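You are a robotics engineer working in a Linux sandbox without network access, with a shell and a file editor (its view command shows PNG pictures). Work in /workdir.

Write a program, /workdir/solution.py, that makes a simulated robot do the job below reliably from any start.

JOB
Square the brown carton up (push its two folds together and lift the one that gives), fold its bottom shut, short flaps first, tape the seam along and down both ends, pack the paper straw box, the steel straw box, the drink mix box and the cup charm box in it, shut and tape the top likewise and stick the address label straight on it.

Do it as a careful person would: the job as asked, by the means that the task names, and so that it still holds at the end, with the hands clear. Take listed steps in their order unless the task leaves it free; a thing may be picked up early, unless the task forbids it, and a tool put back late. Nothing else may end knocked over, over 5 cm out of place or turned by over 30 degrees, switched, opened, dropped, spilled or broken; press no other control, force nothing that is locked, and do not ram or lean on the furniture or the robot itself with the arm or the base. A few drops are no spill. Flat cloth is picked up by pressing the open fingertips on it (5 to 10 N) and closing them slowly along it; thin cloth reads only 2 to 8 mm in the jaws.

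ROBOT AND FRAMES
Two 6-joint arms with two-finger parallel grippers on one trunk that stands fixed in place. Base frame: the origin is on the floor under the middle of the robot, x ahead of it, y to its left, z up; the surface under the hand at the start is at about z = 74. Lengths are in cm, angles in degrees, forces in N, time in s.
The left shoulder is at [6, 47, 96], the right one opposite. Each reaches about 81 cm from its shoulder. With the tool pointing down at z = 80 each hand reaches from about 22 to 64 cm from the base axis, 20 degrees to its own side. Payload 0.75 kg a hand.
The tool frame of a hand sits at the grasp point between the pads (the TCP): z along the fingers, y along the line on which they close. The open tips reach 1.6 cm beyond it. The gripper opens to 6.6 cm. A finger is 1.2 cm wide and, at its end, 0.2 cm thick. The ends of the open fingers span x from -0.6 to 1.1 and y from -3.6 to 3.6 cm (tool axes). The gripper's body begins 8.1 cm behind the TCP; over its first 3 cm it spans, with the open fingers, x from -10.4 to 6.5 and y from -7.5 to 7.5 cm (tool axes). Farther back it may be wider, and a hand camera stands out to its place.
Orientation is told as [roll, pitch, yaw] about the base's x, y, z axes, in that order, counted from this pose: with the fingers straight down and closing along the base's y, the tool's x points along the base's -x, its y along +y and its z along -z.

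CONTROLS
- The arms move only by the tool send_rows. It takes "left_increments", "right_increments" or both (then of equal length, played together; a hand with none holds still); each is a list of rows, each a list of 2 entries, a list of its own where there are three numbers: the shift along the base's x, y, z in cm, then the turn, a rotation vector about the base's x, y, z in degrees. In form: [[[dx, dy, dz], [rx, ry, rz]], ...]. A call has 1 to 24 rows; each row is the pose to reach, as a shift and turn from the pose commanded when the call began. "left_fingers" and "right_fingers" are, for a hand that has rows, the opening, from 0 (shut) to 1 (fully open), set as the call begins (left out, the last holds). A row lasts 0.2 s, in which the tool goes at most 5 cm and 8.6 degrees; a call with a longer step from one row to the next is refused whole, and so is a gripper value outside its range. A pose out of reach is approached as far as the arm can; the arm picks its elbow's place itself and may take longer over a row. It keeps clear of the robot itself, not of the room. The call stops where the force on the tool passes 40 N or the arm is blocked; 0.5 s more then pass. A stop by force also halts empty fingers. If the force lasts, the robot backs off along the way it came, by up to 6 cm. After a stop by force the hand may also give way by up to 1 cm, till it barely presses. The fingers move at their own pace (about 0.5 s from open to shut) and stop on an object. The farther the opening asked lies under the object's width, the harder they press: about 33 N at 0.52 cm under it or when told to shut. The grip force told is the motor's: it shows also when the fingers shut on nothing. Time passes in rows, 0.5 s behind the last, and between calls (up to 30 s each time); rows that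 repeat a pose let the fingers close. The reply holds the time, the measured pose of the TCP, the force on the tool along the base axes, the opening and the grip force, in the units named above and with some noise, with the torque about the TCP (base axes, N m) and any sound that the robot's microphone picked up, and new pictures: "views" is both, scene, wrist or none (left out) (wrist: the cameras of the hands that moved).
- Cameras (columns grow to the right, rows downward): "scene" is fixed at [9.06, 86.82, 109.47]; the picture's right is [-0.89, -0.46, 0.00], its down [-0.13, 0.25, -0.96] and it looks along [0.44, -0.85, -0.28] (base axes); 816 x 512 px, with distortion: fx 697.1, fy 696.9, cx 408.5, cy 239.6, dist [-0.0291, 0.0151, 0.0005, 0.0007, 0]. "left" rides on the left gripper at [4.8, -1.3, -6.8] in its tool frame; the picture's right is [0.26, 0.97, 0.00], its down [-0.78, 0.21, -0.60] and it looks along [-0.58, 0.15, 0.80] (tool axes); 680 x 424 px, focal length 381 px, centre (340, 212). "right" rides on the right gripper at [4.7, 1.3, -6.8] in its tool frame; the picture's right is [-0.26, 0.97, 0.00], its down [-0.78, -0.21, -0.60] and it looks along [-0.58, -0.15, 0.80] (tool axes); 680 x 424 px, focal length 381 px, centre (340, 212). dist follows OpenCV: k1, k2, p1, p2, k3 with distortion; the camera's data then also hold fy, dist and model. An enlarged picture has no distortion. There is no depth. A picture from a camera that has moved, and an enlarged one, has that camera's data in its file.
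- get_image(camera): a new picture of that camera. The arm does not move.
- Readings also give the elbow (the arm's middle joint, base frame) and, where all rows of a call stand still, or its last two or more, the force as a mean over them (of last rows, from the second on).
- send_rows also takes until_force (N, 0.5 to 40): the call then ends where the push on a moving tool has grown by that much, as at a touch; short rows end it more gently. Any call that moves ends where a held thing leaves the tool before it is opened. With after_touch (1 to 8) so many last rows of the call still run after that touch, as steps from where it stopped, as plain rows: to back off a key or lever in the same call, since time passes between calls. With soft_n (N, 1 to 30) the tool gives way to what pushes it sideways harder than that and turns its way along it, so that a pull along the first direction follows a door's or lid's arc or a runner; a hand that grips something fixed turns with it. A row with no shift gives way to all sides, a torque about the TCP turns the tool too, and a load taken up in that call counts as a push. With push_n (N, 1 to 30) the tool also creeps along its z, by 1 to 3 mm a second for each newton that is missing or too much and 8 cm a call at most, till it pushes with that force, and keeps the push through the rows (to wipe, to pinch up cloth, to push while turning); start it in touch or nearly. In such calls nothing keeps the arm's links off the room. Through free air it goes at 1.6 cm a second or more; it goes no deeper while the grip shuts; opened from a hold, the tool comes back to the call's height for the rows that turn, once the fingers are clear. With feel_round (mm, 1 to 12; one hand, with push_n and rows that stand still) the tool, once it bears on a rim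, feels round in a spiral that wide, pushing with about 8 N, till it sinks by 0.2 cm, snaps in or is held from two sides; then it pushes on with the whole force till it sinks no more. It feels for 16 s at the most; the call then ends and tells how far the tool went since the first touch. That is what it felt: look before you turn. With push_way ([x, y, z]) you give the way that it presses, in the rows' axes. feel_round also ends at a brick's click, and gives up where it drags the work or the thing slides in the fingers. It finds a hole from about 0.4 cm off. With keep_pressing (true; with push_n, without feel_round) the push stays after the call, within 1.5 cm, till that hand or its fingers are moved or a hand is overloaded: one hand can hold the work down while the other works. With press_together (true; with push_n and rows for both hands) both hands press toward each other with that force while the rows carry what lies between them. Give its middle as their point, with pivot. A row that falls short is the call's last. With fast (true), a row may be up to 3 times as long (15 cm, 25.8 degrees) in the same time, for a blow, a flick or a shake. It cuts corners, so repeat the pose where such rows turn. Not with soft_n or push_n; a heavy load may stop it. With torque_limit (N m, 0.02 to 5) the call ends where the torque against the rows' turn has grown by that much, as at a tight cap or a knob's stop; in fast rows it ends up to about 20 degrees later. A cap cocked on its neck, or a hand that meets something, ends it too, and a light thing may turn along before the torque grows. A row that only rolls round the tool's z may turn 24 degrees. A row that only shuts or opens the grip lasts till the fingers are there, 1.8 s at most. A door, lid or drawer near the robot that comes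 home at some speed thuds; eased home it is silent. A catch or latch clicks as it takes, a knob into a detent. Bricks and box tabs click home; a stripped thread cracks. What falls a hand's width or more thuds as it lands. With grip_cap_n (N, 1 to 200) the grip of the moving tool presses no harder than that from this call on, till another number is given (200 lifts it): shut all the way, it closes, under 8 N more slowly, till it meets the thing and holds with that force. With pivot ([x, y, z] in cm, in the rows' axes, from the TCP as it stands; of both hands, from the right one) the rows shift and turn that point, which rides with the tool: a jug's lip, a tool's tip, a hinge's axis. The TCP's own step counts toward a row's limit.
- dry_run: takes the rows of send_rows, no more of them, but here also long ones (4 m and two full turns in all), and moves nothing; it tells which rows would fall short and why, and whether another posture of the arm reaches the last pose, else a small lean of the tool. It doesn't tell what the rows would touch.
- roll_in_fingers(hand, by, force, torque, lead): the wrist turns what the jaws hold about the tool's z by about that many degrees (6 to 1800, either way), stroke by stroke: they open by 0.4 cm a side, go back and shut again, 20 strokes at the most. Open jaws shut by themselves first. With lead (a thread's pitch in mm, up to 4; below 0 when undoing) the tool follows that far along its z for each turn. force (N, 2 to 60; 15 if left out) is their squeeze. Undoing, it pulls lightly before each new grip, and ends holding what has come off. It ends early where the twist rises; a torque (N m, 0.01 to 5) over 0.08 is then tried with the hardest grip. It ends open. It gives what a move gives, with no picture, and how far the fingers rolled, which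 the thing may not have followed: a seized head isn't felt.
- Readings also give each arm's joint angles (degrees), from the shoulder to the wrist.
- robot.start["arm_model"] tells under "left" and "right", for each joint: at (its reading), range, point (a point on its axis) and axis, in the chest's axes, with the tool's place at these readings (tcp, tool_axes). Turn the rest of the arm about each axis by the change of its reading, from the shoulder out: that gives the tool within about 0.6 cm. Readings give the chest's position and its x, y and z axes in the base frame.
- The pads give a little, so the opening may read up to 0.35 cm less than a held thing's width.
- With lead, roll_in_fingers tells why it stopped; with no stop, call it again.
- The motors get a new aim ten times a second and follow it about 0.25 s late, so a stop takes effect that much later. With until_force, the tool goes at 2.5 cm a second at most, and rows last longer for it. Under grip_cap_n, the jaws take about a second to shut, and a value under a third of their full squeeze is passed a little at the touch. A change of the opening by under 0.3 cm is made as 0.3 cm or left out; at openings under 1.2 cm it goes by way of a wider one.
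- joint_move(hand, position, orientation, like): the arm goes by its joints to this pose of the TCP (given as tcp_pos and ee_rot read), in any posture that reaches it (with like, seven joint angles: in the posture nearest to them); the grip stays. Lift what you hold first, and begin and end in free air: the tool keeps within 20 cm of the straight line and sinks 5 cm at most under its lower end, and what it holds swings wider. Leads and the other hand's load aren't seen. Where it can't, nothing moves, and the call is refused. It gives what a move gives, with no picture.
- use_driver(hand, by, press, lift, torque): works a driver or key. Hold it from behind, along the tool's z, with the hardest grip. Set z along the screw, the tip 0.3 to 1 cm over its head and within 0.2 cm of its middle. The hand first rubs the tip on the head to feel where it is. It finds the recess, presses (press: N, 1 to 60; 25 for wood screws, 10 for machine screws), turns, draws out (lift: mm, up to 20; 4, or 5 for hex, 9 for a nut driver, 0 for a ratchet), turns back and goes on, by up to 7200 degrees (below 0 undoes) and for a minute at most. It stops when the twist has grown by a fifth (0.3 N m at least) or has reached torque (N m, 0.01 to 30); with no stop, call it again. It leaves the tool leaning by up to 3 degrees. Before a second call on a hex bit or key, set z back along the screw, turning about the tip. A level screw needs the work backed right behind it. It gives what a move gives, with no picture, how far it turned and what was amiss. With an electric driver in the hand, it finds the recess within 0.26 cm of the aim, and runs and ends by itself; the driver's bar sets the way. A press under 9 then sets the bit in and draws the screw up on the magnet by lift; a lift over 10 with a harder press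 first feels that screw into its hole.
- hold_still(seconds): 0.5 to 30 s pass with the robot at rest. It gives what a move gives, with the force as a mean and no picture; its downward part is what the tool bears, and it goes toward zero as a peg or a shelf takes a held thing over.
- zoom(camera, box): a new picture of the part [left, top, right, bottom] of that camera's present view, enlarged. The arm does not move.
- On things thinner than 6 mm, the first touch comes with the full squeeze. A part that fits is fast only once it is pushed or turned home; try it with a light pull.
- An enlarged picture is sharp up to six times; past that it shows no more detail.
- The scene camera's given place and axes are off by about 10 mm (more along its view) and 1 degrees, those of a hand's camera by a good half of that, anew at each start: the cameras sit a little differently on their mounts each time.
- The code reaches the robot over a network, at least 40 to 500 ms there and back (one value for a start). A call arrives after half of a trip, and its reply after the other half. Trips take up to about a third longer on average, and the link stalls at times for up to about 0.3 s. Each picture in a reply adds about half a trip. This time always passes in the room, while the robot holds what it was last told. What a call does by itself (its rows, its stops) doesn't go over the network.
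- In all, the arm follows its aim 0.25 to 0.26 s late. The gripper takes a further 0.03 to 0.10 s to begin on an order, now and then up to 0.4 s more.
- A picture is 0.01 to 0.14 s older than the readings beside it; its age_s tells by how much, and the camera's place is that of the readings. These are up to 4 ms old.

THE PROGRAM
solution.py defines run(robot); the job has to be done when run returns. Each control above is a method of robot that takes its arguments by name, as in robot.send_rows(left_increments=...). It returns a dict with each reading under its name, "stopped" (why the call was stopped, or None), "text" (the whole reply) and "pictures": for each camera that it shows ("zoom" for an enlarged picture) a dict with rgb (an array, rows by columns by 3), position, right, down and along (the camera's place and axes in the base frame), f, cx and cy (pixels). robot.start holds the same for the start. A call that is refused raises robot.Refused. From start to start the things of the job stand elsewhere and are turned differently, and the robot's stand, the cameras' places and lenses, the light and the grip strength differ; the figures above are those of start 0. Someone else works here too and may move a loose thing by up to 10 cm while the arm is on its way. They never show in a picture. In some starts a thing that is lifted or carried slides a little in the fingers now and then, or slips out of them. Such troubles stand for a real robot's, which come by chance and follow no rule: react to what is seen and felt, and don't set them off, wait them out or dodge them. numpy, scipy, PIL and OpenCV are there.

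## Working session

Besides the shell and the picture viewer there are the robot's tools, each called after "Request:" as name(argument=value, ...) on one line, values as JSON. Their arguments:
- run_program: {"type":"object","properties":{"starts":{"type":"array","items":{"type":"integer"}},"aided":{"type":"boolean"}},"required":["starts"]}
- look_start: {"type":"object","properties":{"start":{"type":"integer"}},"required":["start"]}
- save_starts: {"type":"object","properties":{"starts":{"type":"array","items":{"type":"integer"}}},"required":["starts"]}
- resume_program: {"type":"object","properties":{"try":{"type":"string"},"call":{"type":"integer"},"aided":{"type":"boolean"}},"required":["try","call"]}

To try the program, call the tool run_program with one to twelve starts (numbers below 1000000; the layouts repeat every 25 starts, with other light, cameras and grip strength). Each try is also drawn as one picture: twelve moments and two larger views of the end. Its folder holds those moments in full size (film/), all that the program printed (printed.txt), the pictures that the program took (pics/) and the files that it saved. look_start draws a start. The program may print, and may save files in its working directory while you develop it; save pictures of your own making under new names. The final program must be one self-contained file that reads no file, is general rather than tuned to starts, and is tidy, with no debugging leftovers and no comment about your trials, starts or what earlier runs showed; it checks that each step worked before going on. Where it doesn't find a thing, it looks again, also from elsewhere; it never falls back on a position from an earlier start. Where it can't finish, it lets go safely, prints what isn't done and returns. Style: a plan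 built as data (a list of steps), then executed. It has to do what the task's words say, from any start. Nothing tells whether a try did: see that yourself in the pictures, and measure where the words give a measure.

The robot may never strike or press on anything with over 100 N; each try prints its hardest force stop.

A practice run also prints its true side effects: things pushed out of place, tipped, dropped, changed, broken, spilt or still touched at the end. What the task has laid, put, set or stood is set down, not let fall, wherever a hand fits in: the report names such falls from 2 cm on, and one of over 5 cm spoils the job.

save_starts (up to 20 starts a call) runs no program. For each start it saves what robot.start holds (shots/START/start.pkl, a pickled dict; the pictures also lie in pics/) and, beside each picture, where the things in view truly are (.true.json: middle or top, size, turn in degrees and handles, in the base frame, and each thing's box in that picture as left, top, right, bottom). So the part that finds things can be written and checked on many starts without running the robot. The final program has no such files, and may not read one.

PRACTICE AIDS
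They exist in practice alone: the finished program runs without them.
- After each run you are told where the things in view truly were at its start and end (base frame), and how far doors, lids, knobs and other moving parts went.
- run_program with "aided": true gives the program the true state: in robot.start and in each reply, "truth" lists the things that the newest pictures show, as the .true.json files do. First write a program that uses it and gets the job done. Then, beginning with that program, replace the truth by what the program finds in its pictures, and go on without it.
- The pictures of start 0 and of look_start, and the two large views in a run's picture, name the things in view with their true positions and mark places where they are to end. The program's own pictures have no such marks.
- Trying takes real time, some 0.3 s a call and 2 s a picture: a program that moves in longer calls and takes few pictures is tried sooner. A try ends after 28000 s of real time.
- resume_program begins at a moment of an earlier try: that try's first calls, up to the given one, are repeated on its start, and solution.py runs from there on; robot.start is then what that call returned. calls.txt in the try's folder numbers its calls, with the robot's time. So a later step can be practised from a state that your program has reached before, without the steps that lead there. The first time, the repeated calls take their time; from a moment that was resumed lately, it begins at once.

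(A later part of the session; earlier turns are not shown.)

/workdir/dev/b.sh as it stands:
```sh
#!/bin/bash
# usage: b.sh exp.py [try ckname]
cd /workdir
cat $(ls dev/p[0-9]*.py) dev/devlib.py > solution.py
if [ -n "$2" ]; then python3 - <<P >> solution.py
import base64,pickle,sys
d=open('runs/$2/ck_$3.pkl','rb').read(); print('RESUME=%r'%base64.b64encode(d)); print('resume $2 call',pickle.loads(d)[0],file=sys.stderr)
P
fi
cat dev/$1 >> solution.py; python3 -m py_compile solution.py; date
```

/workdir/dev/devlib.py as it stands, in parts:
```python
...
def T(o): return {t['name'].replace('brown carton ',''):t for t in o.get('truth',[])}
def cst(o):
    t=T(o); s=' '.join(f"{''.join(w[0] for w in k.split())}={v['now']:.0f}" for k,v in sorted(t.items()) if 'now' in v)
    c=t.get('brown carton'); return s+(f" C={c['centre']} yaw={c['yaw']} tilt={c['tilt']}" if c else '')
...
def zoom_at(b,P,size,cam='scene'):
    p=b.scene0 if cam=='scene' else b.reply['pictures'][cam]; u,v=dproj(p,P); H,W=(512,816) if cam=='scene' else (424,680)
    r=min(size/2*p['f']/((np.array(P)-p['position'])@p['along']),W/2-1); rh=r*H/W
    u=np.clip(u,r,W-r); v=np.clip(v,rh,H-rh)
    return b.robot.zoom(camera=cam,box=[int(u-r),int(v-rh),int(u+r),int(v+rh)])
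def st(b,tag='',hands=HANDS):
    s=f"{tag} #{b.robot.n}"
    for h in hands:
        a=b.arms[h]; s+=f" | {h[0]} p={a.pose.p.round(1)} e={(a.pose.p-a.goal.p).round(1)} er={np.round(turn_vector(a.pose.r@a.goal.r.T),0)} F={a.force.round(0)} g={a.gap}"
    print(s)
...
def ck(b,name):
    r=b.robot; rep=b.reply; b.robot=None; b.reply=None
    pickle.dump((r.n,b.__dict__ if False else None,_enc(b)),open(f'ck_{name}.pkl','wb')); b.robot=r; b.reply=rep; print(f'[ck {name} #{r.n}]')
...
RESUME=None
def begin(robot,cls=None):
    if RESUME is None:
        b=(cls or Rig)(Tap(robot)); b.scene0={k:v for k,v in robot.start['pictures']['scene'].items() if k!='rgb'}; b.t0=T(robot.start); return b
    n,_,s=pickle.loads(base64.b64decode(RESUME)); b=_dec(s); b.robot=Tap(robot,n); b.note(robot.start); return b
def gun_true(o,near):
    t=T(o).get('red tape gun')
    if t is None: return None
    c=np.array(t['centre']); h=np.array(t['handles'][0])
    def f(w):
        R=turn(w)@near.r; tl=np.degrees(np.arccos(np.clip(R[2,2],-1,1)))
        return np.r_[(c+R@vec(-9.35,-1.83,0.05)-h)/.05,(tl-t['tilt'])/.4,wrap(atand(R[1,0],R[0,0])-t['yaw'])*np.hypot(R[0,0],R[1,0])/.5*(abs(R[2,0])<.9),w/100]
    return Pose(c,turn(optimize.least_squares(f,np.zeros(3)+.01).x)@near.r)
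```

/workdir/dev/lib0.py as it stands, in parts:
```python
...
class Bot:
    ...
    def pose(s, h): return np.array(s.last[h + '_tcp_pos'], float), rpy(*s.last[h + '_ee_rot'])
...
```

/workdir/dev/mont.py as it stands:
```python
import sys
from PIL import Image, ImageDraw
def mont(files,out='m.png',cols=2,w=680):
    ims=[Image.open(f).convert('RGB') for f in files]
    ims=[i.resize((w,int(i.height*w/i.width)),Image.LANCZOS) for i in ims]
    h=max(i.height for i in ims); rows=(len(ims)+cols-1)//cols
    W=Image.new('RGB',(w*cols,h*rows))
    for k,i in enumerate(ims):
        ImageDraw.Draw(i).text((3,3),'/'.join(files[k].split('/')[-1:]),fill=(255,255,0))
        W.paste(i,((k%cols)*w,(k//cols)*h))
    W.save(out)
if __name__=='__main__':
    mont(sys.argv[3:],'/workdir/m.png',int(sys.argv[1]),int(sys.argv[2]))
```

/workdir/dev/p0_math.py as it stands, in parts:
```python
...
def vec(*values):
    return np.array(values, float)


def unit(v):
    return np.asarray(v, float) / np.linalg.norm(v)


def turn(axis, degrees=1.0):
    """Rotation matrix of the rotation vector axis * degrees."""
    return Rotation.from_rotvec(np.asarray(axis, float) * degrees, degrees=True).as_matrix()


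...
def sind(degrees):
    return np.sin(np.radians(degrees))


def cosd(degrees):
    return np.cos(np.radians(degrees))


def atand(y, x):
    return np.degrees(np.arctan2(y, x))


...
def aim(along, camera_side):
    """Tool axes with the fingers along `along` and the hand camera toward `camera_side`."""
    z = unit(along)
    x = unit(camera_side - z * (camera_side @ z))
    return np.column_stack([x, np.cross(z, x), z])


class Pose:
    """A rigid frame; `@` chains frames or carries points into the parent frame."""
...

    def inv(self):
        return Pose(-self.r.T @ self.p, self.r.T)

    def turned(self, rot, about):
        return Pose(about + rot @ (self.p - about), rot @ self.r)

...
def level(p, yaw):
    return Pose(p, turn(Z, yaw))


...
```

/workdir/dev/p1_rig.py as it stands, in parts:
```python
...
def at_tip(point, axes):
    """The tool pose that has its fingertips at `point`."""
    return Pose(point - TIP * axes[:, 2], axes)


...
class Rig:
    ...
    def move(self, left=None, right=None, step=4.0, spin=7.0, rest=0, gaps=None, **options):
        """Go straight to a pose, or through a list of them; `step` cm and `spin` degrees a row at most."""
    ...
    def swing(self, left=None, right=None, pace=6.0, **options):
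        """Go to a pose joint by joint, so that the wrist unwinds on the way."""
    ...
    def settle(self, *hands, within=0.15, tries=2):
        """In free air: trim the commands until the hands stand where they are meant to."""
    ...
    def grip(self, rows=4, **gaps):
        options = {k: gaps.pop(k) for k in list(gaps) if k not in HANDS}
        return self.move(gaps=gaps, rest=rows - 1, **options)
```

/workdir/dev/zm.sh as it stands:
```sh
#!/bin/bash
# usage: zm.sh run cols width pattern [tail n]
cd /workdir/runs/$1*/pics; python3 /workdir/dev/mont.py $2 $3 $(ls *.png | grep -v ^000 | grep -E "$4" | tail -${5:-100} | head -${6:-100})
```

Request:
run_program(starts=[0], aided=true)

```text
start 0: the program ran to its end; ended at 51 s after 33 calls; force stops 0; side effects: parcel gun is still touched; picture: runs/015_start0/film.png
truly, at the start (base frame, cm): brown carton middle [49.2, 4.8, 74.2], turned -95.0 degrees; paper straw box middle [52.5, 44.5, 76.0], turned -4.0 degrees; brown carton inside top [45.0, 5.1, 81.3], turned -95.0 degrees; steel straw box middle [52.0, 37.3, 75.6], turned -4.0 degrees; drink mix box middle [56.7, 29.6, 76.2], turned -4.0 degrees; cup charm box middle [46.3, 30.3, 75.9], turned -4.0 degrees; address label middle [59.3, -26.8, 81.5], turned -80.0 degrees; brown carton back bottom flap middle [39.7, -8.4, 75.1], turned to 0.0 degrees (shut 90.0, open 0.0); brown carton right bottom flap middle [39.8, -12.0, 74.4], turned to -0.0 degrees (shut 90.0, open 0.0); brown carton front bottom flap middle [40.8, 5.5, 74.2], turned to 0.0 degrees (shut 90.0, open 0.0); brown carton left bottom flap middle [41.5, 9.0, 74.8], turned to 0.0 degrees (shut 90.0, open 0.0); white goods tray middle [52.0, 37.2, 74.6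], turned -94.0 degrees; brown carton back wall middle [48.0, -9.1, 75.1], turned to 178.0 degrees (shut 90.0, open 0.0); brown carton left wall middle [49.5, 8.3, 74.8], turned to 2.0 degrees (shut 90.0, open 0.0); brown carton back top flap middle [56.4, -9.9, 75.1], turned to 0.0 degrees (shut 90.0, open 0.0); brown carton front top flap middle [57.5, 4.1, 74.2], turned to 0.0 degrees (shut 90.0, open 0.0)
truly, at the end (base frame, cm): brown carton middle [49.2, 4.8, 74.2], turned -95.0 degrees; paper straw box middle [52.5, 44.5, 76.0], turned -4.0 degrees; brown carton inside top [45.0, 5.1, 81.3], turned -95.0 degrees; steel straw box middle [52.0, 37.3, 75.6], turned -4.0 degrees; drink mix box middle [56.7, 29.6, 76.2], turned -4.0 degrees; cup charm box middle [46.3, 30.3, 75.9], turned -4.0 degrees; address label middle [59.3, -26.8, 81.5], turned -80.0 degrees; red tape gun middle [67.5, -38.1, 106.4], turned 79.0 degrees; label feeder middle [61.9, -26.3, 77.7], turned -80.0 degrees; white goods tray middle [52.0, 37.2, 74.6], turned -94.0 degrees; brown carton left bottom flap middle [41.5, 9.0, 74.8], turned to 0.0 degrees (shut 90.0, open 0.0); brown carton left wall middle [49.5, 8.3, 74.8], turned to 2.0 degrees (shut 90.0, open 0.0); brown carton front bottom flap middle [40.8, 5.5, 74.2], turned to 0.0 degrees (shut 90.0, open 0.0)
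truly, parts that move: brown carton back bottom flap turns from 90 (shut) to 0 (open) degrees: 0 at the start, 0 to 0 on the way, 0 at the end; brown carton right bottom flap turns from 90 (shut) to 0 (open) degrees: -0 at the start, -0 to -0 on the way, -0 at the end; brown carton front bottom flap turns from 90 (shut) to 0 (open) degrees: 0 at the start, 0 to 0 on the way, 0 at the end; brown carton left bottom flap turns from 90 (shut) to 0 (open) degrees: 0 at the start, 0 to 0 on the way, 0 at the end; brown carton back wall turns from 90 (shut) to 0 (open) degrees: 178 at the start, 178 to 178 on the way, 178 at the end; brown carton left wall turns from 90 (shut) to 0 (open) degrees: 2 at the start, 2 to 2 on the way, 2 at the end; brown carton back top flap turns from 90 (shut) to 0 (open) degrees: 0 at the start, 0 to 0 on the way, 0 at the end; brown carton front top flap turns from 90 (shut) to 0 (open) degrees: 0 at the start, 0 to 0 on the way, 0 at the end
 grip #7]
15 gap 2.17 tcp in gun [-10.08  -1.81   0.12] toolz [ 0.21 -0.02 -0.98] beta 12.3 tooly [ 0.06 -1.    0.03] nose z 73.9 [-0.13  0.11 -0.01]
30 gap 2.17 tcp in gun [-10.37  -1.93  -0.03] toolz [ 0.44 -0.01 -0.9 ] beta 26.1 tooly [ 0.04 -1.    0.03] nose z 73.7 [-0.11  0.11  0.04]
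45 gap 2.17 tcp in gun [-10.44  -1.88  -0.13] toolz [ 0.64 -0.06 -0.77] beta 40.0 tooly [ 0.02 -1.    0.09] nose z 73.4 [-0.17  0.17 -0.04]
60 gap 2.17 tcp in gun [-10.56  -1.82  -0.34] toolz [ 0.77 -0.07 -0.63] beta 50.5 tooly [-0.01 -0.99  0.1 ] nose z 73.4 [-0.14  0.1  -0.09]
70 gap 2.17 tcp in gun [-10.55  -1.69  -0.44] toolz [ 0.82 -0.06 -0.57] beta 55.5 tooly [-0.02 -1.    0.08] nose z 73.4 [-0.17  0.16 -0.05]
   >> #18 right hand out of reach, approached as far as the arm can: row 4 (row 4: joint 6 at its end (1 is at the shoulder); short by 1.1 cm and 0.0 degrees)
up gap 2.17 tcp in gun [-10.66  -1.6   -0.54] toolz [ 0.9  -0.04 -0.43] beta 64.6 tooly [-0.03 -1.    0.02] nose z 74.7 [-0.21  0.12  0.03]
[ck up #19]
pitch-15 gap 2.17 tcp in gun [-10.77  -1.68  -0.91] toolz [ 0.99 -0.05 -0.12] beta 83.1 tooly [-0.03 -0.99  0.1 ] nose z 75.0 [-0.13  0.41 -0.04]
   >> #22 right hand out of reach, approached as far as the arm can: row 4 (row 4: joint 6 at its end (1 is at the shoulder); short by 0.2 cm and 3.0 degrees)
pitch-30 gap 2.17 tcp in gun [-10.74  -1.54  -1.01] toolz [ 1.   -0.02 -0.04] beta 87.8 tooly [-0.02 -1.    0.02] nose z 75.9 [-0.05  0.46  0.  ]
   >> #24 right hand out of reach, approached as far as the arm can: row 4 (row 4: joint 6 at its end (1 is at the shoulder); short by 0.2 cm and 3.0 degrees)
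pitch-45 gap 2.17 tcp in gun [-10.7   -1.53  -1.17] toolz [ 0.99 -0.01  0.12] beta 96.8 tooly [-0.02 -0.99  0.12] nose z 75.9 [ 0.    0.49 -0.05]
   >> #26 right hand out of reach, approached as far as the arm can: row 11 (row 11: joint 6 at its end (1 is at the shoulder); short by 0.2 cm and 4.0 degrees)
pitch0 gap 2.17 tcp in gun [-10.61  -1.65  -1.14] toolz [ 0.99 -0.03  0.13] beta 97.7 tooly [-0.04 -1.    0.04] nose z 75.4 [-0.18 -0.09  0.07]
roll30 gap 2.17 tcp in gun [-10.06  -1.76  -1.24] toolz [ 0.99 -0.03  0.12] beta 96.9 tooly [-0.04 -1.    0.03] nose z 77.1 [-0.52  0.3  -0.03]
roll60 gap 2.17 tcp in gun [-9.7  -2.07 -1.52] toolz [ 0.99 -0.02  0.11] beta 96.3 tooly [-0.02 -1.    0.01] nose z 88.2 [-0.75  0.27 -0.1 ]
roll90 gap 2.17 tcp in gun [-9.48 -2.58 -1.73] toolz [ 1.  -0.   0.1] beta 95.7 tooly [-0. -1.  0.] nose z 100.9 [-0.75  0.37 -0.14]
```

```bash
cd /workdir && dev/zm.sh 015 4 420 'right|zoom' 12
```

```text
(no output)
```

View /workdir/m.png

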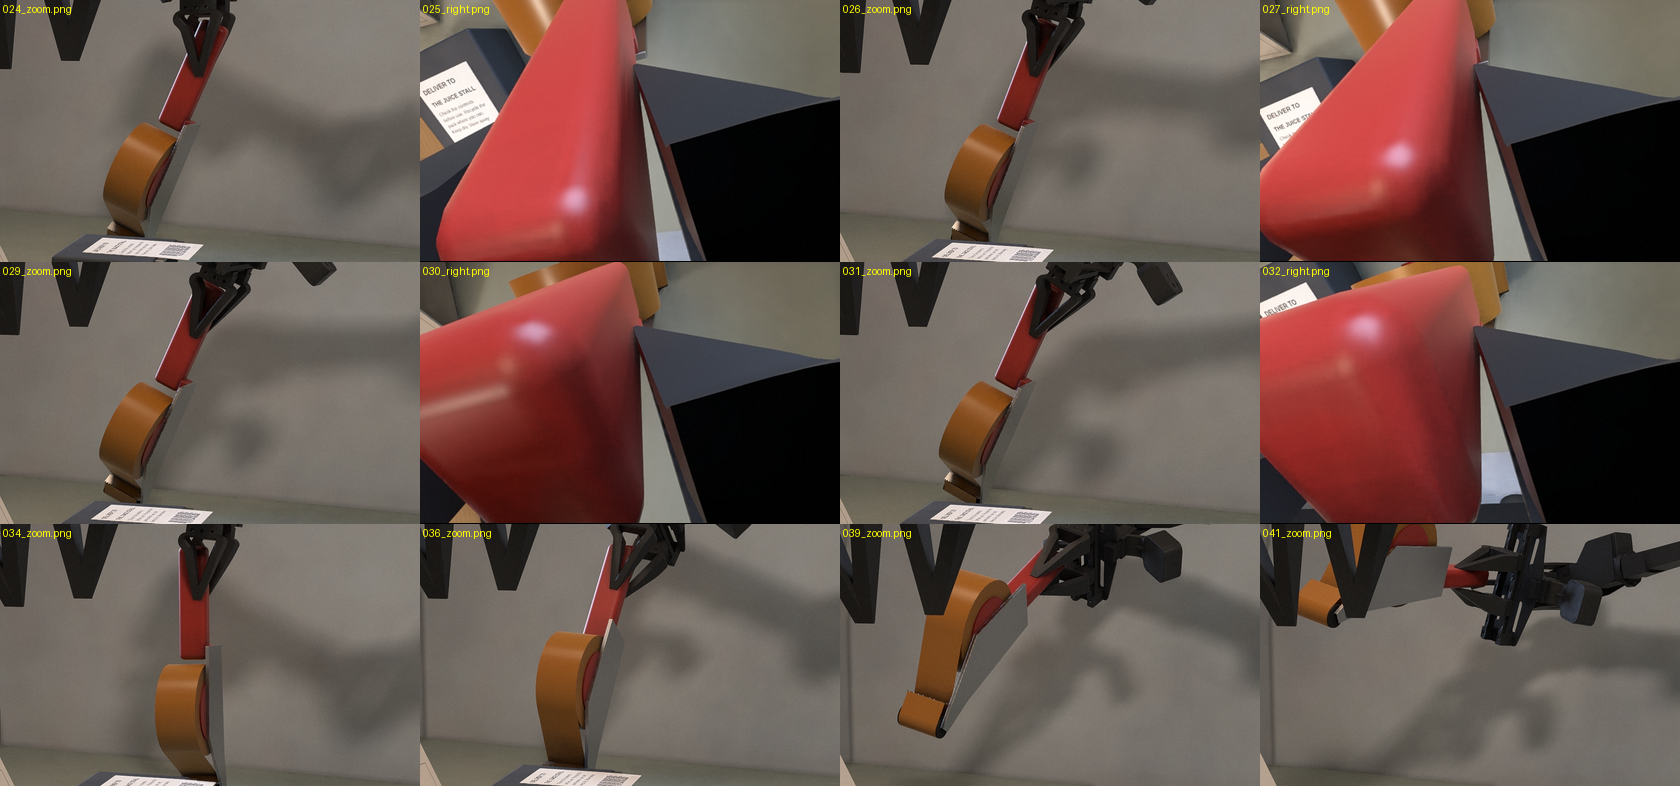

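```bash
cd /workdir && cat >> dev/devlib.py <<'E'
ROLLER_=vec(14.1,-5,0.2)
def gun_at(P,travel,lam):
    t=unit(travel); gx=-Z*cosd(lam)-t*sind(lam); gy=-t*cosd(lam)+Z*sind(lam); R=np.column_stack([gx,gy,np.cross(gx,gy)])
    return Pose(P-R@ROLLER_,R)
def rehold(b,tag=''):
    g=b.right.pose@b.hold.inv(); o=zoom_at(b,g.p,45); e=gun_true(o,g)
    if e is None: print(tag,'gun unseen'); return
    b.hold=h=e.inv()@b.right.pose
    print(tag,'tcp in gun',h.p,'beta',round(atand(h.r[0,2],-h.r[2,2]),1),'tooly',h.r[:,1],'roller',e@ROLLER_,'gx',e.r[:,0],'F',b.right.force,'g',b.right.gap,cst(o)[-40:])
E
cat > dev/e4.py <<'E'
def run(robot):
    b=begin(robot)
    if RESUME is None:
        G=level([50.9,-44.6,76.9],-2)
        hold=Pose([-9.5,-1.83,-0.3],aim(-Z,-X))   # tool in gun frame
        g=(G@hold); g=g.turned(turn(Z,3.5),g.p)
        b.swing(right=g+10*Z); b.move(right=g+5*Z,rest=1,gaps=dict(right=5)); b.settle('right')
        b.move(right=g,step=2,rest=1); b.grip(right=0); st(b,'shut',['right'])
        b.hold=G.inv()@b.right.pose
        nose=G@vec(14.5,-5,-2.9)
        for a in (15,30,45,55):
            p=g.turned(turn(G.r[:,1],a),nose).p
            b.move(right=Pose(p,g.r),step=1.5,rest=1); rehold(b,a)
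        top=Pose(p+12*Z-8*X,g.r)
        b.move(right=top,step=2,rest=3); rehold(b,'up')
        b.move(right=top.turned(turn(Y,-40),top.p),spin=4,rest=3); rehold(b,'pitch')
        ck(b,'up')
    P=vec(45,-3,75.3+1.25)
    L=at_tip(vec(43,9,74.3),aim(vec(0,-.6,-1),-X))
    b.move(right=gun_at(P+8*Z,-Y,45)@b.hold,left=L+8*Z,rest=2,gaps=dict(left=0)); b.settle('right'); rehold(b,'over')
    b.move(right=gun_at(P+2*Z,-Y,45)@b.hold,left=L-.5*Z,rest=2,step=2); b.settle('right'); rehold(b,'near')
    ck(b,'near')
    def see(tag,P):
        st(b,tag,['right']); print('    tq',b.right.torque); o=zoom_at(b,P,25); g=gun_true(o,b.right.pose@b.hold.inv()); print('    roller',None if g is None else g@ROLLER_,cst(o)[-40:])
    for dz in (0,-1):
        b.move(right=gun_at(P+dz*Z,-Y,45)@b.hold,step=1,rest=3); see(dz,P)
    for dy in (3,6,10):
        b.move(right=gun_at(P-Z-dy*Y,-Y,45)@b.hold,step=1,rest=0); see(dy,P-dy*Y/2)
    ck(b,'laid')
    b.move(right=gun_at(P+4*Z-12*Y,-Y,45)@b.hold,step=1,rest=0); see('lift',P-8*Y)
E
dev/b.sh e4.py
```

```text
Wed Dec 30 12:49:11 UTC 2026
```

Request:
run_program(starts=[0], aided=true)

```text
start 0: the program crashed; ended at 33 s after 22 calls; force stops 0; side effects: parcel gun is still touched; picture: runs/016_start0/film.png
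truly, at the start (base frame, cm): brown carton middle [49.2, 4.8, 74.2], turned -95.0 degrees; paper straw box middle [52.5, 44.5, 76.0], turned -4.0 degrees; brown carton inside top [45.0, 5.1, 81.3], turned -95.0 degrees; steel straw box middle [52.0, 37.3, 75.6], turned -4.0 degrees; drink mix box middle [56.7, 29.6, 76.2], turned -4.0 degrees; cup charm box middle [46.3, 30.3, 75.9], turned -4.0 degrees; address label middle [59.3, -26.8, 81.5], turned -80.0 degrees; brown carton back bottom flap middle [39.7, -8.4, 75.1], turned to 0.0 degrees (shut 90.0, open 0.0); brown carton right bottom flap middle [39.8, -12.0, 74.4], turned to -0.0 degrees (shut 90.0, open 0.0); brown carton front bottom flap middle [40.8, 5.5, 74.2], turned to 0.0 degrees (shut 90.0, open 0.0); brown carton left bottom flap middle [41.5, 9.0, 74.8], turned to 0.0 degrees (shut 90.0, open 0.0); white goods tray middle [52.0, 37.2, 74.6], turned -94.0 degrees; brown carton back wall middle [48.0, -9.1, 75.1], turned to 178.0 degrees (shut 90.0, open 0.0); brown carton left wall middle [49.5, 8.3, 74.8], turned to 2.0 degrees (shut 90.0, open 0.0); brown carton back top flap middle [56.4, -9.9, 75.1], turned to 0.0 degrees (shut 90.0, open 0.0); brown carton front top flap middle [57.5, 4.1, 74.2], turned to 0.0 degrees (shut 90.0, open 0.0)
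truly, at the end (base frame, cm): brown carton middle [49.2, 4.8, 74.2], turned -95.0 degrees; paper straw box middle [52.5, 44.5, 76.0], turned -4.0 degrees; steel straw box middle [52.0, 37.3, 75.6], turned -4.0 degrees; drink mix box middle [56.7, 29.6, 76.2], turned -4.0 degrees; cup charm box middle [46.3, 30.3, 75.9], turned -4.0 degrees; address label middle [59.3, -26.8, 81.5], turned -80.0 degrees; brown carton left bottom flap middle [41.5, 9.0, 74.8], turned to 0.0 degrees (shut 90.0, open 0.0); brown carton front bottom flap middle [40.8, 5.5, 74.2], turned to 0.0 degrees (shut 90.0, open 0.0); brown carton left wall middle [49.5, 8.3, 74.8], turned to 2.0 degrees (shut 90.0, open 0.0); red tape gun middle [47.3, -11.4, 97.4], turned 81.0 degrees; brown carton left top flap middle [57.5, 7.6, 74.8], turned to 0.0 degrees (shut 90.0, open 0.0); brown carton front top flap middle [57.5, 4.1, 74.2], turned to 0.0 degrees (shut 90.0, open 0.0); brown carton back bottom flap middle [39.7, -8.4, 75.1], turned to 0.0 degrees (shut 90.0, open 0.0); brown carton back wall middle [48.0, -9.1, 75.1], turned to 178.0 degrees (shut 90.0, open 0.0); brown carton right bottom flap middle [39.8, -12.0, 74.4], turned to -0.0 degrees (shut 90.0, open 0.0); brown carton back top flap middle [56.4, -9.9, 75.1], turned to 0.0 degrees (shut 90.0, open 0.0)
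truly, parts that move: brown carton back bottom flap turns from 90 (shut) to 0 (open) degrees: 0 at the start, 0 to 0 on the way, 0 at the end; brown carton right bottom flap turns from 90 (shut) to 0 (open) degrees: -0 at the start, -0 to -0 on the way, -0 at the end; brown carton front bottom flap turns from 90 (shut) to 0 (open) degrees: 0 at the start, 0 to 0 on the way, 0 at the end; brown carton left bottom flap turns from 90 (shut) to 0 (open) degrees: 0 at the start, 0 to 0 on the way, 0 at the end; brown carton back wall turns from 90 (shut) to 0 (open) degrees: 178 at the start, 178 to 178 on the way, 178 at the end; brown carton left wall turns from 90 (shut) to 0 (open) degrees: 2 at the start, 2 to 2 on the way, 2 at the end; brown carton back top flap turns from 90 (shut) to 0 (open) degrees: 0 at the start, 0 to 0 on the way, 0 at the end; brown carton front top flap turns from 90 (shut) to 0 (open) degrees: 0 at the start, 0 to 0 on the way, 0 at the end
shut #6 | r p=[ 41.5 -46.1  76.7] e=[ 0.1 -0.   0.1] er=[-0. -1. -0.] F=[3. 0. 4.] g=2.17
15 tcp in gun [-9.62 -1.79 -0.13] beta 12.5 tooly [-0.06  1.    0.04] roller [ 66.23 -50.37  77.66] gx [ 0.97 -0.04 -0.22] F [ 0.3  0.2 -9.4] g 2.17 =-0 C=[49.2, 4.8, 74.2] yaw=-95.0 tilt=0
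30 tcp in gun [-9.91 -1.83 -0.13] beta 23.9 tooly [-0.04  0.98  0.21] roller [ 68.51 -49.89  78.84] gx [ 0.91 -0.03 -0.4 ] F [-0.1  0.3 -9.2] g 2.17 =-0 C=[49.2, 4.8, 74.2] yaw=-95.0 tilt=0
45 tcp in gun [-10.23  -1.74  -0.13] beta 36.0 tooly [-0.01  0.93  0.35] roller [ 71.67 -49.36  79.37] gx [ 0.82  0.   -0.57] F [-11.5   0.8  -3.1] g 2.17 =-0 C=[49.2, 4.8, 74.2] yaw=-95.0 tilt=0
55 tcp in gun [-10.3   -1.71  -0.22] beta 43.8 tooly [0.   0.92 0.4 ] roller [ 73.86 -49.04  79.03] gx [ 0.75  0.02 -0.67] F [-14.3   1.   -4.3] g 2.17 =-0 C=[49.2, 4.8, 74.2] yaw=-95.0 tilt=0
up tcp in gun [-10.85  -1.13  -0.12] beta 74.7 tooly [0.17 0.22 0.96] roller [ 60.61 -42.78  85.18] gx [ 0.4   0.17 -0.9 ] F [ 2.11 -0.58 -8.77] g 2.17 w=2 C=[49.2, 4.8, 74.2] yaw=-95.0 tilt=0
pitch tcp in gun [-11.07  -0.88  -0.66] beta 94.2 tooly [0.07 0.7  0.71] roller [ 61.83 -47.64  85.32] gx [ 0.48  0.04 -0.88] F [10.4  -1.3  -1.48] g 2.17 w=2 C=[49.2, 4.8, 74.2] yaw=-95.0 tilt=0
[ck up #18]
over tcp in gun [-10.42  -2.23  -0.85] beta 88.9 tooly [ 0.    1.   -0.07] roller [44.88 -5.94 83.68] gx [ 0.09  0.57 -0.82] F [12.8  7.2 -1.4] g 2.17 =-0 C=[49.2, 4.8, 74.2] yaw=-95.0 tilt=0
Traceback (most recent call last):
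  File "solution.py", line 362, in run
    b.move(right=gun_at(P+2*Z,-Y,45)@b.hold,left=L-.5*Z,rest=2,step=2); b.settle('right'); rehold(b,'near')
                                                 ~^~~~~
TypeError: unsupported operand type(s) for -: 'Pose' and 'float'
```

```bash
cd /workdir && python3 - <<'E'
s=open('dev/p0_math.py').read()
if '__sub__' not in s:
    s=s.replace("    def inv(self):","    def __sub__(self, shift):\n        return Pose(self.p - shift, self.r)\n\n    def inv(self):")
    open('dev/p0_math.py','w').write(s)
s=open('dev/devlib.py').read()
s=s.replace("def gun_true(o,near):","def gun_true(o,near,ty=None):")
s=s.replace("*(abs(R[2,0])<.9),w/100]","*(abs(R[2,0])<.9),w/100,(0 if ty is None else (R[:,2]@ty)/.03)]")
s=s.replace("e=gun_true(o,g)","e=gun_true(o,g,b.right.pose.r[:,1])")
open('dev/devlib.py','w').write(s)
s=open('dev/e4.py').read()
s=s.replace("g=gun_true(o,b.right.pose@b.hold.inv())","g=gun_true(o,b.right.pose@b.hold.inv(),b.right.pose.r[:,1])")
open('dev/e4.py','w').write(s)
E
dev/b.sh e4.py
```

```text
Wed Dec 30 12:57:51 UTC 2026
```

Request:
run_program(starts=[0], aided=true)

```text
start 0: the program ran to its end; ended at 48 s after 38 calls; force stops 0; side effects: parcel left bottom is still touched; parcel gun is still touched; picture: runs/017_start0/film.png
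truly, at the start (base frame, cm): brown carton middle [49.2, 4.8, 74.2], turned -95.0 degrees; paper straw box middle [52.5, 44.5, 76.0], turned -4.0 degrees; brown carton inside top [45.0, 5.1, 81.3], turned -95.0 degrees; steel straw box middle [52.0, 37.3, 75.6], turned -4.0 degrees; drink mix box middle [56.7, 29.6, 76.2], turned -4.0 degrees; cup charm box middle [46.3, 30.3, 75.9], turned -4.0 degrees; address label middle [59.3, -26.8, 81.5], turned -80.0 degrees; brown carton back bottom flap middle [39.7, -8.4, 75.1], turned to 0.0 degrees (shut 90.0, open 0.0); brown carton right bottom flap middle [39.8, -12.0, 74.4], turned to -0.0 degrees (shut 90.0, open 0.0); brown carton front bottom flap middle [40.8, 5.5, 74.2], turned to 0.0 degrees (shut 90.0, open 0.0); brown carton left bottom flap middle [41.5, 9.0, 74.8], turned to 0.0 degrees (shut 90.0, open 0.0); white goods tray middle [52.0, 37.2, 74.6], turned -94.0 degrees; brown carton back wall middle [48.0, -9.1, 75.1], turned to 178.0 degrees (shut 90.0, open 0.0); brown carton left wall middle [49.5, 8.3, 74.8], turned to 2.0 degrees (shut 90.0, open 0.0); brown carton back top flap middle [56.4, -9.9, 75.1], turned to 0.0 degrees (shut 90.0, open 0.0); brown carton front top flap middle [57.5, 4.1, 74.2], turned to 0.0 degrees (shut 90.0, open 0.0)
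truly, at the end (base frame, cm): brown carton middle [50.0, 4.3, 74.2], turned -93.0 degrees; paper straw box middle [52.5, 44.5, 76.0], turned -4.0 degrees; steel straw box middle [52.0, 37.3, 75.6], turned -4.0 degrees; drink mix box middle [56.7, 29.6, 76.2], turned -4.0 degrees; cup charm box middle [46.3, 30.3, 75.9], turned -4.0 degrees; address label middle [59.3, -26.8, 81.5], turned -80.0 degrees; brown carton left bottom flap middle [42.2, 8.3, 74.8], turned to 0.4 degrees (shut 90.0, open 0.0); brown carton front bottom flap middle [41.6, 4.8, 74.2], turned to 0.0 degrees (shut 90.0, open 0.0); brown carton left wall middle [50.2, 7.8, 74.8], turned to 2.0 degrees (shut 90.0, open 0.0); red tape gun middle [45.3, -20.8, 95.1], turned 91.0 degrees; brown carton left top flap middle [58.1, 7.4, 74.8], turned to 0.0 degrees (shut 90.0, open 0.0); brown carton front top flap middle [58.3, 3.8, 74.2], turned to 0.0 degrees (shut 90.0, open 0.0); brown carton back bottom flap middle [40.8, -9.2, 75.1], turned to 0.0 degrees (shut 90.0, open 0.0); brown carton back wall middle [49.2, -9.7, 75.1], turned to 178.0 degrees (shut 90.0, open 0.0); brown carton right bottom flap middle [41.0, -12.7, 74.4], turned to -0.0 degrees (shut 90.0, open 0.0); brown carton right wall middle [49.0, -13.2, 74.4], turned to 2.0 degrees (shut 90.0, open 0.0)
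truly, parts that move: brown carton back bottom flap turns from 90 (shut) to 0 (open) degrees: 0 at the start, 0 to 0 on the way, 0 at the end; brown carton right bottom flap turns from 90 (shut) to 0 (open) degrees: -0 at the start, -0 to -0 on the way, -0 at the end; brown carton front bottom flap turns from 90 (shut) to 0 (open) degrees: 0 at the start, 0 to 0 on the way, 0 at the end; brown carton left bottom flap turns from 90 (shut) to 0 (open) degrees: 0 at the start, 0 to 0.4 on the way, 0.4 at the end; brown carton back wall turns from 90 (shut) to 0 (open) degrees: 178 at the start, 178 to 178 on the way, 178 at the end; brown carton left wall turns from 90 (shut) to 0 (open) degrees: 2 at the start, 2 to 2 on the way, 2 at the end; brown carton back top flap turns from 90 (shut) to 0 (open) degrees: 0 at the start, 0 to 0 on the way, 0 at the end; brown carton front top flap turns from 90 (shut) to 0 (open) degrees: 0 at the start, 0 to 0 on the way, 0 at the end
beta 26.1 tooly [-0.03  1.   -0.04] roller [ 67.75 -50.01  77.12] gx [ 0.9  -0.02 -0.44] F [ 0.2  0.1 -9.1] g 2.17 =-0 C=[49.2, 4.8, 74.2] yaw=-95.0 tilt=0
45 tcp in gun [-10.13  -1.85  -0.07] beta 38.2 tooly [-0.02  1.   -0.03] roller [ 69.86 -49.84  77.04] gx [ 0.78 -0.01 -0.62] F [-11.8   1.   -2.9] g 2.17 =-0 C=[49.2, 4.8, 74.2] yaw=-95.0 tilt=0
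55 tcp in gun [-10.36  -1.77  -0.14] beta 45.3 tooly [-0.01  1.   -0.02] roller [ 71.76 -49.83  76.74] gx [ 0.7  -0.   -0.72] F [-14.2   1.   -4.8] g 2.17 =-0 C=[49.2, 4.8, 74.2] yaw=-95.0 tilt=0
up tcp in gun [-10.73  -1.88  -0.6 ] beta 73.9 tooly [ 0.03  1.   -0.02] roller [ 54.44 -48.96  82.41] gx [ 0.26  0.03 -0.96] F [ 2.21 -0.45 -8.52] g 2.17 w=2 C=[49.2, 4.8, 74.2] yaw=-95.0 tilt=0
pitch tcp in gun [-11.01  -1.57  -1.15] beta 108.0 tooly [ 0.02  1.   -0.01] roller [ 56.57 -50.15  82.66] gx [ 0.35 -0.   -0.94] F [10.4  -1.29 -1.49] g 2.16 w=2 C=[49.2, 4.8, 74.2] yaw=-95.0 tilt=0
[ck up #18]
over tcp in gun [-10.41  -2.04  -1.5 ] beta 108.7 tooly [ 0.01  1.   -0.05] roller [44.96 -3.17 85.24] gx [-0.01  0.7  -0.71] F [10.4  6.8 -4.5] g 2.16 =-0 C=[49.2, 4.8, 74.2] yaw=-95.0 tilt=0
near tcp in gun [-10.41  -1.96  -1.68] beta 108.0 tooly [ 0.    1.   -0.06] roller [45.54 -3.25 78.31] gx [ 0.01  0.7  -0.72] F [-8.6 -5.4 -5.2] g 2.16 =-0 C=[49.9, 4.3, 74.2] yaw=-93.0 tilt=0
[ck near #26]
0 #27 | r p=[ 43.5 -17.9  96.7] e=[0.3 0.3 0.7] er=[ 0. -1.  0.] F=[0. 1. 2.] g=2.16
    tq [-0.5   0.12  0.08]
    roller [45.79 -2.63 77.47] =-0 C=[49.9, 4.3, 74.2] yaw=-93.0 tilt=0
-1 #29 | r p=[ 43.5 -18.   95.8] e=[0.4 0.2 0.7] er=[ 1. -1. -0.] F=[0. 0. 1.] g=2.16
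    tq [-0.46  0.14  0.1 ]
    roller [45.89 -2.55 76.5 ] =-0 C=[49.9, 4.3, 74.2] yaw=-93.0 tilt=0
3 #31 | r p=[ 43.5 -20.9  95.7] e=[0.4 0.3 0.7] er=[ 0. -0. -0.] F=[10.  6. -6.] g=2.16
    tq [-0.52  0.02 -0.12]
    roller [45.73 -5.45 76.5 ] =-0 C=[50.0, 4.3, 74.2] yaw=-93.0 tilt=0
6 #33 | r p=[ 43.5 -23.8  95.8] e=[0.4 0.4 0.8] er=[ 1. -0. -0.] F=[11.  5. -6.] g=2.16
    tq [-0.54  0.01 -0.19]
    roller [45.73 -8.35 76.7 ] =-0 C=[50.0, 4.3, 74.2] yaw=-93.0 tilt=0
10 #35 | r p=[ 43.5 -27.8  96. ] e=[0.3 0.4 1. ] er=[ 1. -0. -0.] F=[11.  3. -7.] g=2.16
    tq [-0.4   0.03 -0.28]
    roller [ 45.79 -12.24  77.06] =-0 C=[50.0, 4.3, 74.2] yaw=-93.0 tilt=0
[ck laid #36]
lift #37 | r p=[ 43.8 -29.7 101. ] e=[0.6 0.5 1. ] er=[ 1. -0.  0.] F=[  2.   1. -10.] g=2.21
    tq [-0.4  -0.11 -0.08]
    roller [ 45.4  -14.24  81.6 ] =-0 C=[50.0, 4.3, 74.2] yaw=-93.0 tilt=0
```

```bash
cd /workdir && dev/zm.sh 017 3 520 'zoom' 6
```

```text
(no output)
```

View /workdir/m.png

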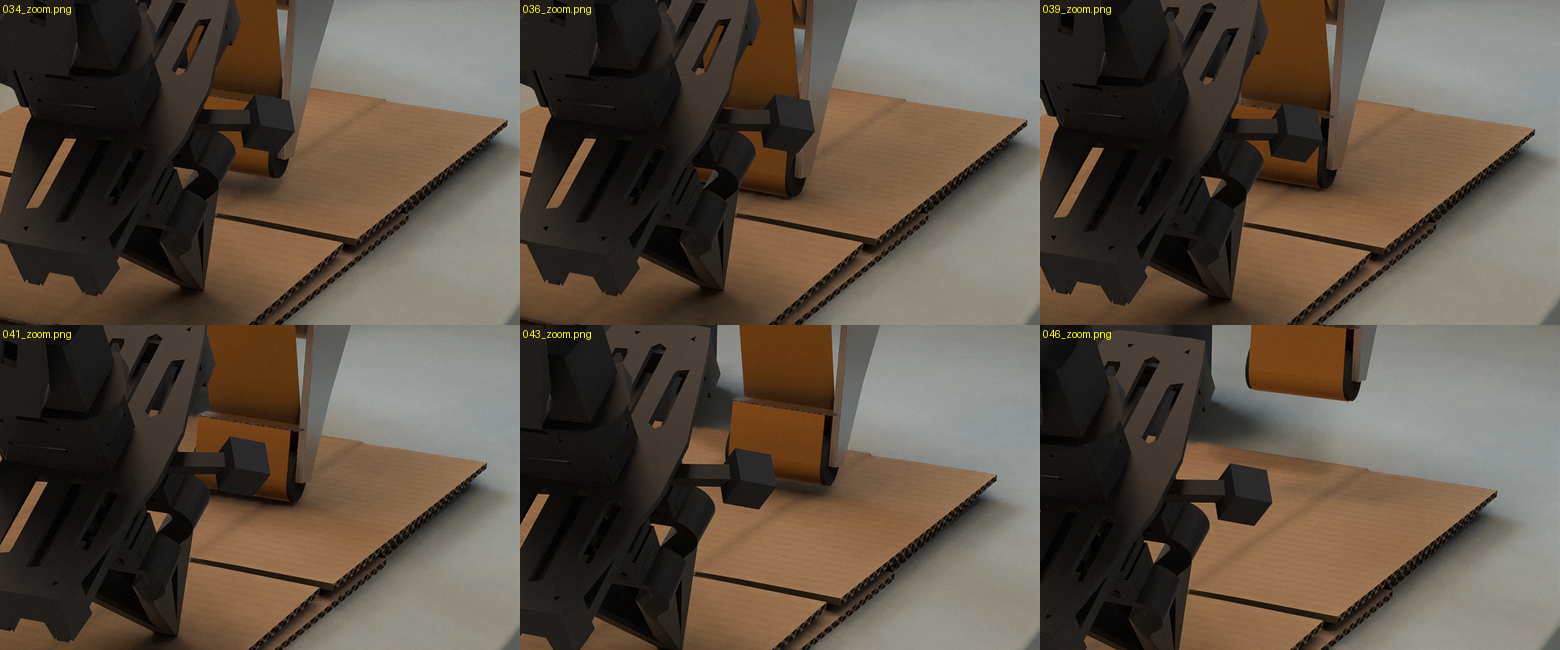

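```bash
cd /workdir && cat > dev/e5.py <<'E'
def run(robot):
    b=begin(robot)
    P=vec(45,-3,75.3+1.25)
    def see(tag,P):
        st(b,tag,['right']); o=zoom_at(b,P,25); g=gun_true(o,b.right.pose@b.hold.inv(),b.right.pose.r[:,1]); print('    tq',b.right.torque,'roller',None if g is None else g@ROLLER_,cst(o)[-40:])
    L=at_tip(vec(52,10,74.3),aim(vec(0,-.6,-1),-X))
    b.move(left=[b.left.goal+3*Z,L+3*Z,L-.8*Z],step=2)
    for dz in (-1,-2,-3):
        b.move(right=gun_at(P+dz*Z,-Y,45)@b.hold,step=1,rest=3); see(dz,P)
    for dy in (3,6,10):
        b.move(right=gun_at(P-3*Z-dy*Y,-Y,45)@b.hold,step=1,rest=0); see(dy,P-dy*Y/2)
    ck(b,'laid')
    b.move(right=gun_at(P+1*Z-11*Y,-Y,45)@b.hold,step=1,rest=0); see('lift',P-8*Y)
    b.move(right=gun_at(P+4*Z-14*Y,-Y,45)@b.hold,step=1,rest=0); see('lift',P-8*Y)
    print(list(T(b.robot.get_image(camera='scene'))))
E
dev/b.sh e5.py 017_start0 near
```

```text
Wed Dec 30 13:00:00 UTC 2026resume 017_start0 call 26
```

Request:
resume_program(try="017_start0", call=26, aided=true)

```text
start 0: the program ran to its end; ended at 54 s after 18 calls; force stops 0; side effects: parcel left is still touched; parcel gun is still touched; picture: runs/018_start0/film.png
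truly, at the start (base frame, cm): brown carton middle [49.2, 4.8, 74.2], turned -95.0 degrees; paper straw box middle [52.5, 44.5, 76.0], turned -4.0 degrees; brown carton inside top [45.0, 5.1, 81.3], turned -95.0 degrees; steel straw box middle [52.0, 37.3, 75.6], turned -4.0 degrees; drink mix box middle [56.7, 29.6, 76.2], turned -4.0 degrees; cup charm box middle [46.3, 30.3, 75.9], turned -4.0 degrees; address label middle [59.3, -26.8, 81.5], turned -80.0 degrees; brown carton back bottom flap middle [39.7, -8.4, 75.1], turned to 0.0 degrees (shut 90.0, open 0.0); brown carton right bottom flap middle [39.8, -12.0, 74.4], turned to -0.0 degrees (shut 90.0, open 0.0); brown carton front bottom flap middle [40.8, 5.5, 74.2], turned to 0.0 degrees (shut 90.0, open 0.0); brown carton left bottom flap middle [41.5, 9.0, 74.8], turned to 0.0 degrees (shut 90.0, open 0.0); white goods tray middle [52.0, 37.2, 74.6], turned -94.0 degrees; brown carton back wall middle [48.0, -9.1, 75.1], turned to 178.0 degrees (shut 90.0, open 0.0); brown carton left wall middle [49.5, 8.3, 74.8], turned to 2.0 degrees (shut 90.0, open 0.0); brown carton back top flap middle [56.4, -9.9, 75.1], turned to 0.0 degrees (shut 90.0, open 0.0); brown carton front top flap middle [57.5, 4.1, 74.2], turned to 0.0 degrees (shut 90.0, open 0.0)
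truly, at the end (base frame, cm): brown carton middle [50.3, 4.3, 74.2], turned -92.0 degrees; paper straw box middle [52.5, 44.5, 76.0], turned -4.0 degrees; brown carton inside top [46.1, 4.4, 81.3], turned -92.0 degrees; steel straw box middle [52.0, 37.3, 75.6], turned -4.0 degrees; drink mix box middle [56.7, 29.6, 76.2], turned -4.0 degrees; cup charm box middle [46.3, 30.3, 75.9], turned -4.0 degrees; address label middle [59.3, -26.8, 81.5], turned -80.0 degrees; brown carton left wall middle [50.4, 7.8, 74.8], turned to 2.1 degrees (shut 90.0, open 0.0); brown carton left top flap middle [58.4, 7.4, 74.8], turned to 0.0 degrees (shut 90.0, open 0.0); brown carton left bottom flap middle [42.4, 8.1, 74.8], turned to 0.2 degrees (shut 90.0, open 0.0); brown carton front top flap middle [58.7, 3.9, 74.2], turned to 0.0 degrees (shut 90.0, open 0.0); brown carton front bottom flap middle [41.9, 4.6, 74.2], turned to 0.0 degrees (shut 90.0, open 0.0); red tape gun middle [45.5, -22.7, 95.7], turned 89.0 degrees; brown carton back wall middle [49.7, -9.7, 75.1], turned to 178.0 degrees (shut 90.0, open 0.0); brown carton back top flap middle [58.0, -10.1, 75.1], turned to 0.0 degrees (shut 90.0, open 0.0); brown carton back bottom flap middle [41.3, -9.4, 75.0], turned to 0.2 degrees (shut 90.0, open 0.0)
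truly, parts that move: brown carton back bottom flap turns from 90 (shut) to 0 (open) degrees: 0 at the start, 0 to 0.2 on the way, 0.2 at the end; brown carton right bottom flap turns from 90 (shut) to 0 (open) degrees: -0 at the start, -0 to -0 on the way, -0 at the end; brown carton front bottom flap turns from 90 (shut) to 0 (open) degrees: 0 at the start, 0 to 0 on the way, 0 at the end; brown carton left bottom flap turns from 90 (shut) to 0 (open) degrees: 0 at the start, 0 to 0.4 on the way, 0.2 at the end; brown carton back wall turns from 90 (shut) to 0 (open) degrees: 178 at the start, 178 to 178 on the way, 178 at the end; brown carton left wall turns from 90 (shut) to 0 (open) degrees: 2 at the start, 2 to 2.1 on the way, 2.1 at the end; brown carton back top flap turns from 90 (shut) to 0 (open) degrees: 0 at the start, 0 to 0 on the way, 0 at the end; brown carton front top flap turns from 90 (shut) to 0 (open) degrees: 0 at the start, 0 to 0 on the way, 0 at the end
-1 #28 | r p=[ 43.4 -18.   95.8] e=[0.3 0.2 0.7] er=[ 1. -1. -0.] F=[0. 1. 1.] g=2.16
    tq [-0.43  0.15  0.11] roller [45.79 -2.55 76.5 ] =-0 C=[50.2, 4.3, 74.2] yaw=-92.0 tilt=0
-2 #30 | r p=[ 43.6 -17.9  95.4] e=[0.5 0.3 1.4] er=[ 1. -1. -1.] F=[ 0. -0.  5.] g=2.16
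    tq [ 0.17  0.17 -0.01] roller [45.99 -2.16 76.4 ] =-0 C=[50.2, 4.3, 74.2] yaw=-92.0 tilt=0
-3 #32 | r p=[ 43.6 -17.9  94.8] e=[0.5 0.3 1.8] er=[ 2. -1. -1.] F=[0. 1. 6.] g=2.17
    tq [0.46 0.21 0.03] roller [46.09 -1.64 76.43] =-0 C=[50.2, 4.3, 74.2] yaw=-92.0 tilt=0
3 #34 | r p=[ 43.6 -20.6  94.6] e=[0.4 0.6 1.6] er=[ 2. -1. -1.] F=[ 9.  4. -3.] g=2.17
    tq [ 0.33  0.06 -0.28] roller [46.2  -4.15 76.44] =-0 C=[50.2, 4.3, 74.2] yaw=-92.0 tilt=0
6 #36 | r p=[ 43.5 -23.6  94.6] e=[0.4 0.6 1.6] er=[ 2. -1. -1.] F=[ 9.  4. -3.] g=2.17
    tq [ 0.26  0.06 -0.3 ] roller [46.23 -7.27 76.38] w=2 C=[50.2, 4.3, 74.2] yaw=-92.0 tilt=0
10 #38 | r p=[ 43.5 -27.6  94.7] e=[0.4 0.6 1.7] er=[ 2. -1. -0.] F=[ 9.  3. -4.] g=2.17
    tq [ 0.12  0.07 -0.26] roller [ 46.23 -11.22  76.51] w=2 C=[50.3, 4.3, 74.2] yaw=-92.0 tilt=0
[ck laid #39]
lift #40 | r p=[ 43.6 -28.7  98.1] e=[0.5 0.5 1.1] er=[ 1. -1. -0.] F=[  1.   0. -11.] g=2.16
    tq [-0.44 -0.15 -0.12] roller [ 46.13 -12.91  79.33] w=2 C=[50.3, 4.3, 74.2] yaw=-92.0 tilt=0
lift #42 | r p=[ 43.8 -31.7 101.1] e=[0.7 0.5 1.1] er=[ 2. -0. -0.] F=[  2.   0. -11.] g=2.16
    tq [-0.42 -0.14 -0.11] roller [ 46.13 -15.74  82.47] w=2 C=[50.3, 4.3, 74.2] yaw=-92.0 tilt=0
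['brown carton', 'paper straw box', 'inside', 'steel straw box', 'drink mix box', 'cup charm box', 'address label', 'left wall', 'left top flap', 'left bottom flap', 'front top flap', 'front bottom flap', 'red tape gun', 'back wall', 'back top flap', 'back bottom flap']
```

```bash
cd /workdir && dev/zm.sh 018 3 520 'zoom' 6
```

```text
(no output)
```

View /workdir/m.png

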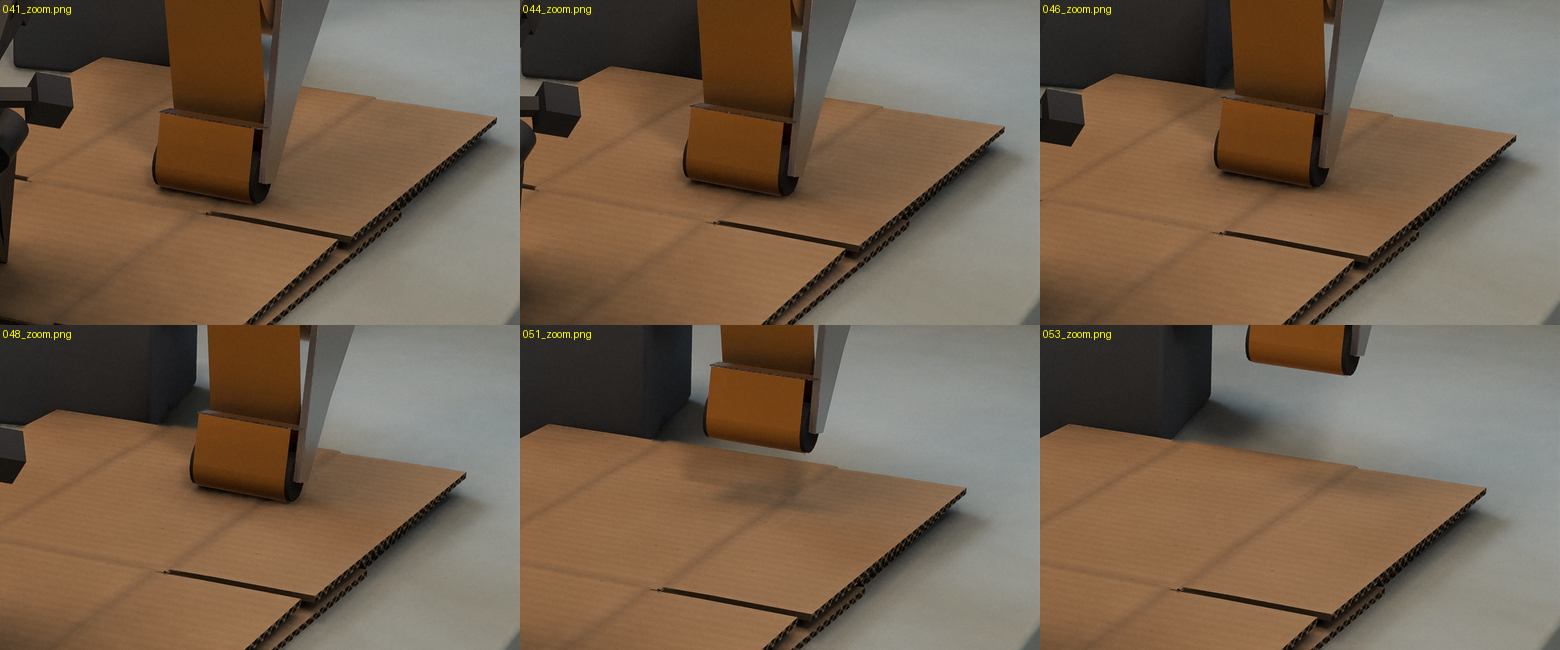

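```bash
cd /workdir && cat > dev/e5.py <<'E'
def run(robot):
    b=begin(robot)
    P=vec(49.5,8,74.9+1.25)
    def see(tag,P):
        st(b,tag,['right']); o=zoom_at(b,P,25); g=gun_true(o,b.right.pose@b.hold.inv(),b.right.pose.r[:,1]); print('    tq',b.right.torque,'roller',None if g is None else g@ROLLER_,cst(o)[-40:])
    L=at_tip(vec(42,14,74.3),aim(vec(0,-.6,-1),-X))
    b.move(left=[b.left.goal+3*Z,L+3*Z,L-.8*Z],step=2)
    b.move(right=gun_at(P+3*Z,-Y,35)@b.hold,step=2,rest=1)
    for dz in (-2,-4,-6):
        b.move(right=gun_at(P+dz*Z,-Y,35)@b.hold,step=1,rest=5); see(dz,P)
    for dy in (4,10):
        b.move(right=gun_at(P-6*Z-dy*Y,-Y,35)@b.hold,step=1,rest=0); see(dy,P-dy*Y/2)
    ck(b,'laid')
    b.move(right=gun_at(P+1*Z-11*Y,-Y,35)@b.hold,step=1,rest=0); see('lift',P-8*Y)
E
dev/b.sh e5.py 017_start0 near
```

```text
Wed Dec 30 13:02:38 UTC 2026resume 017_start0 call 26
```

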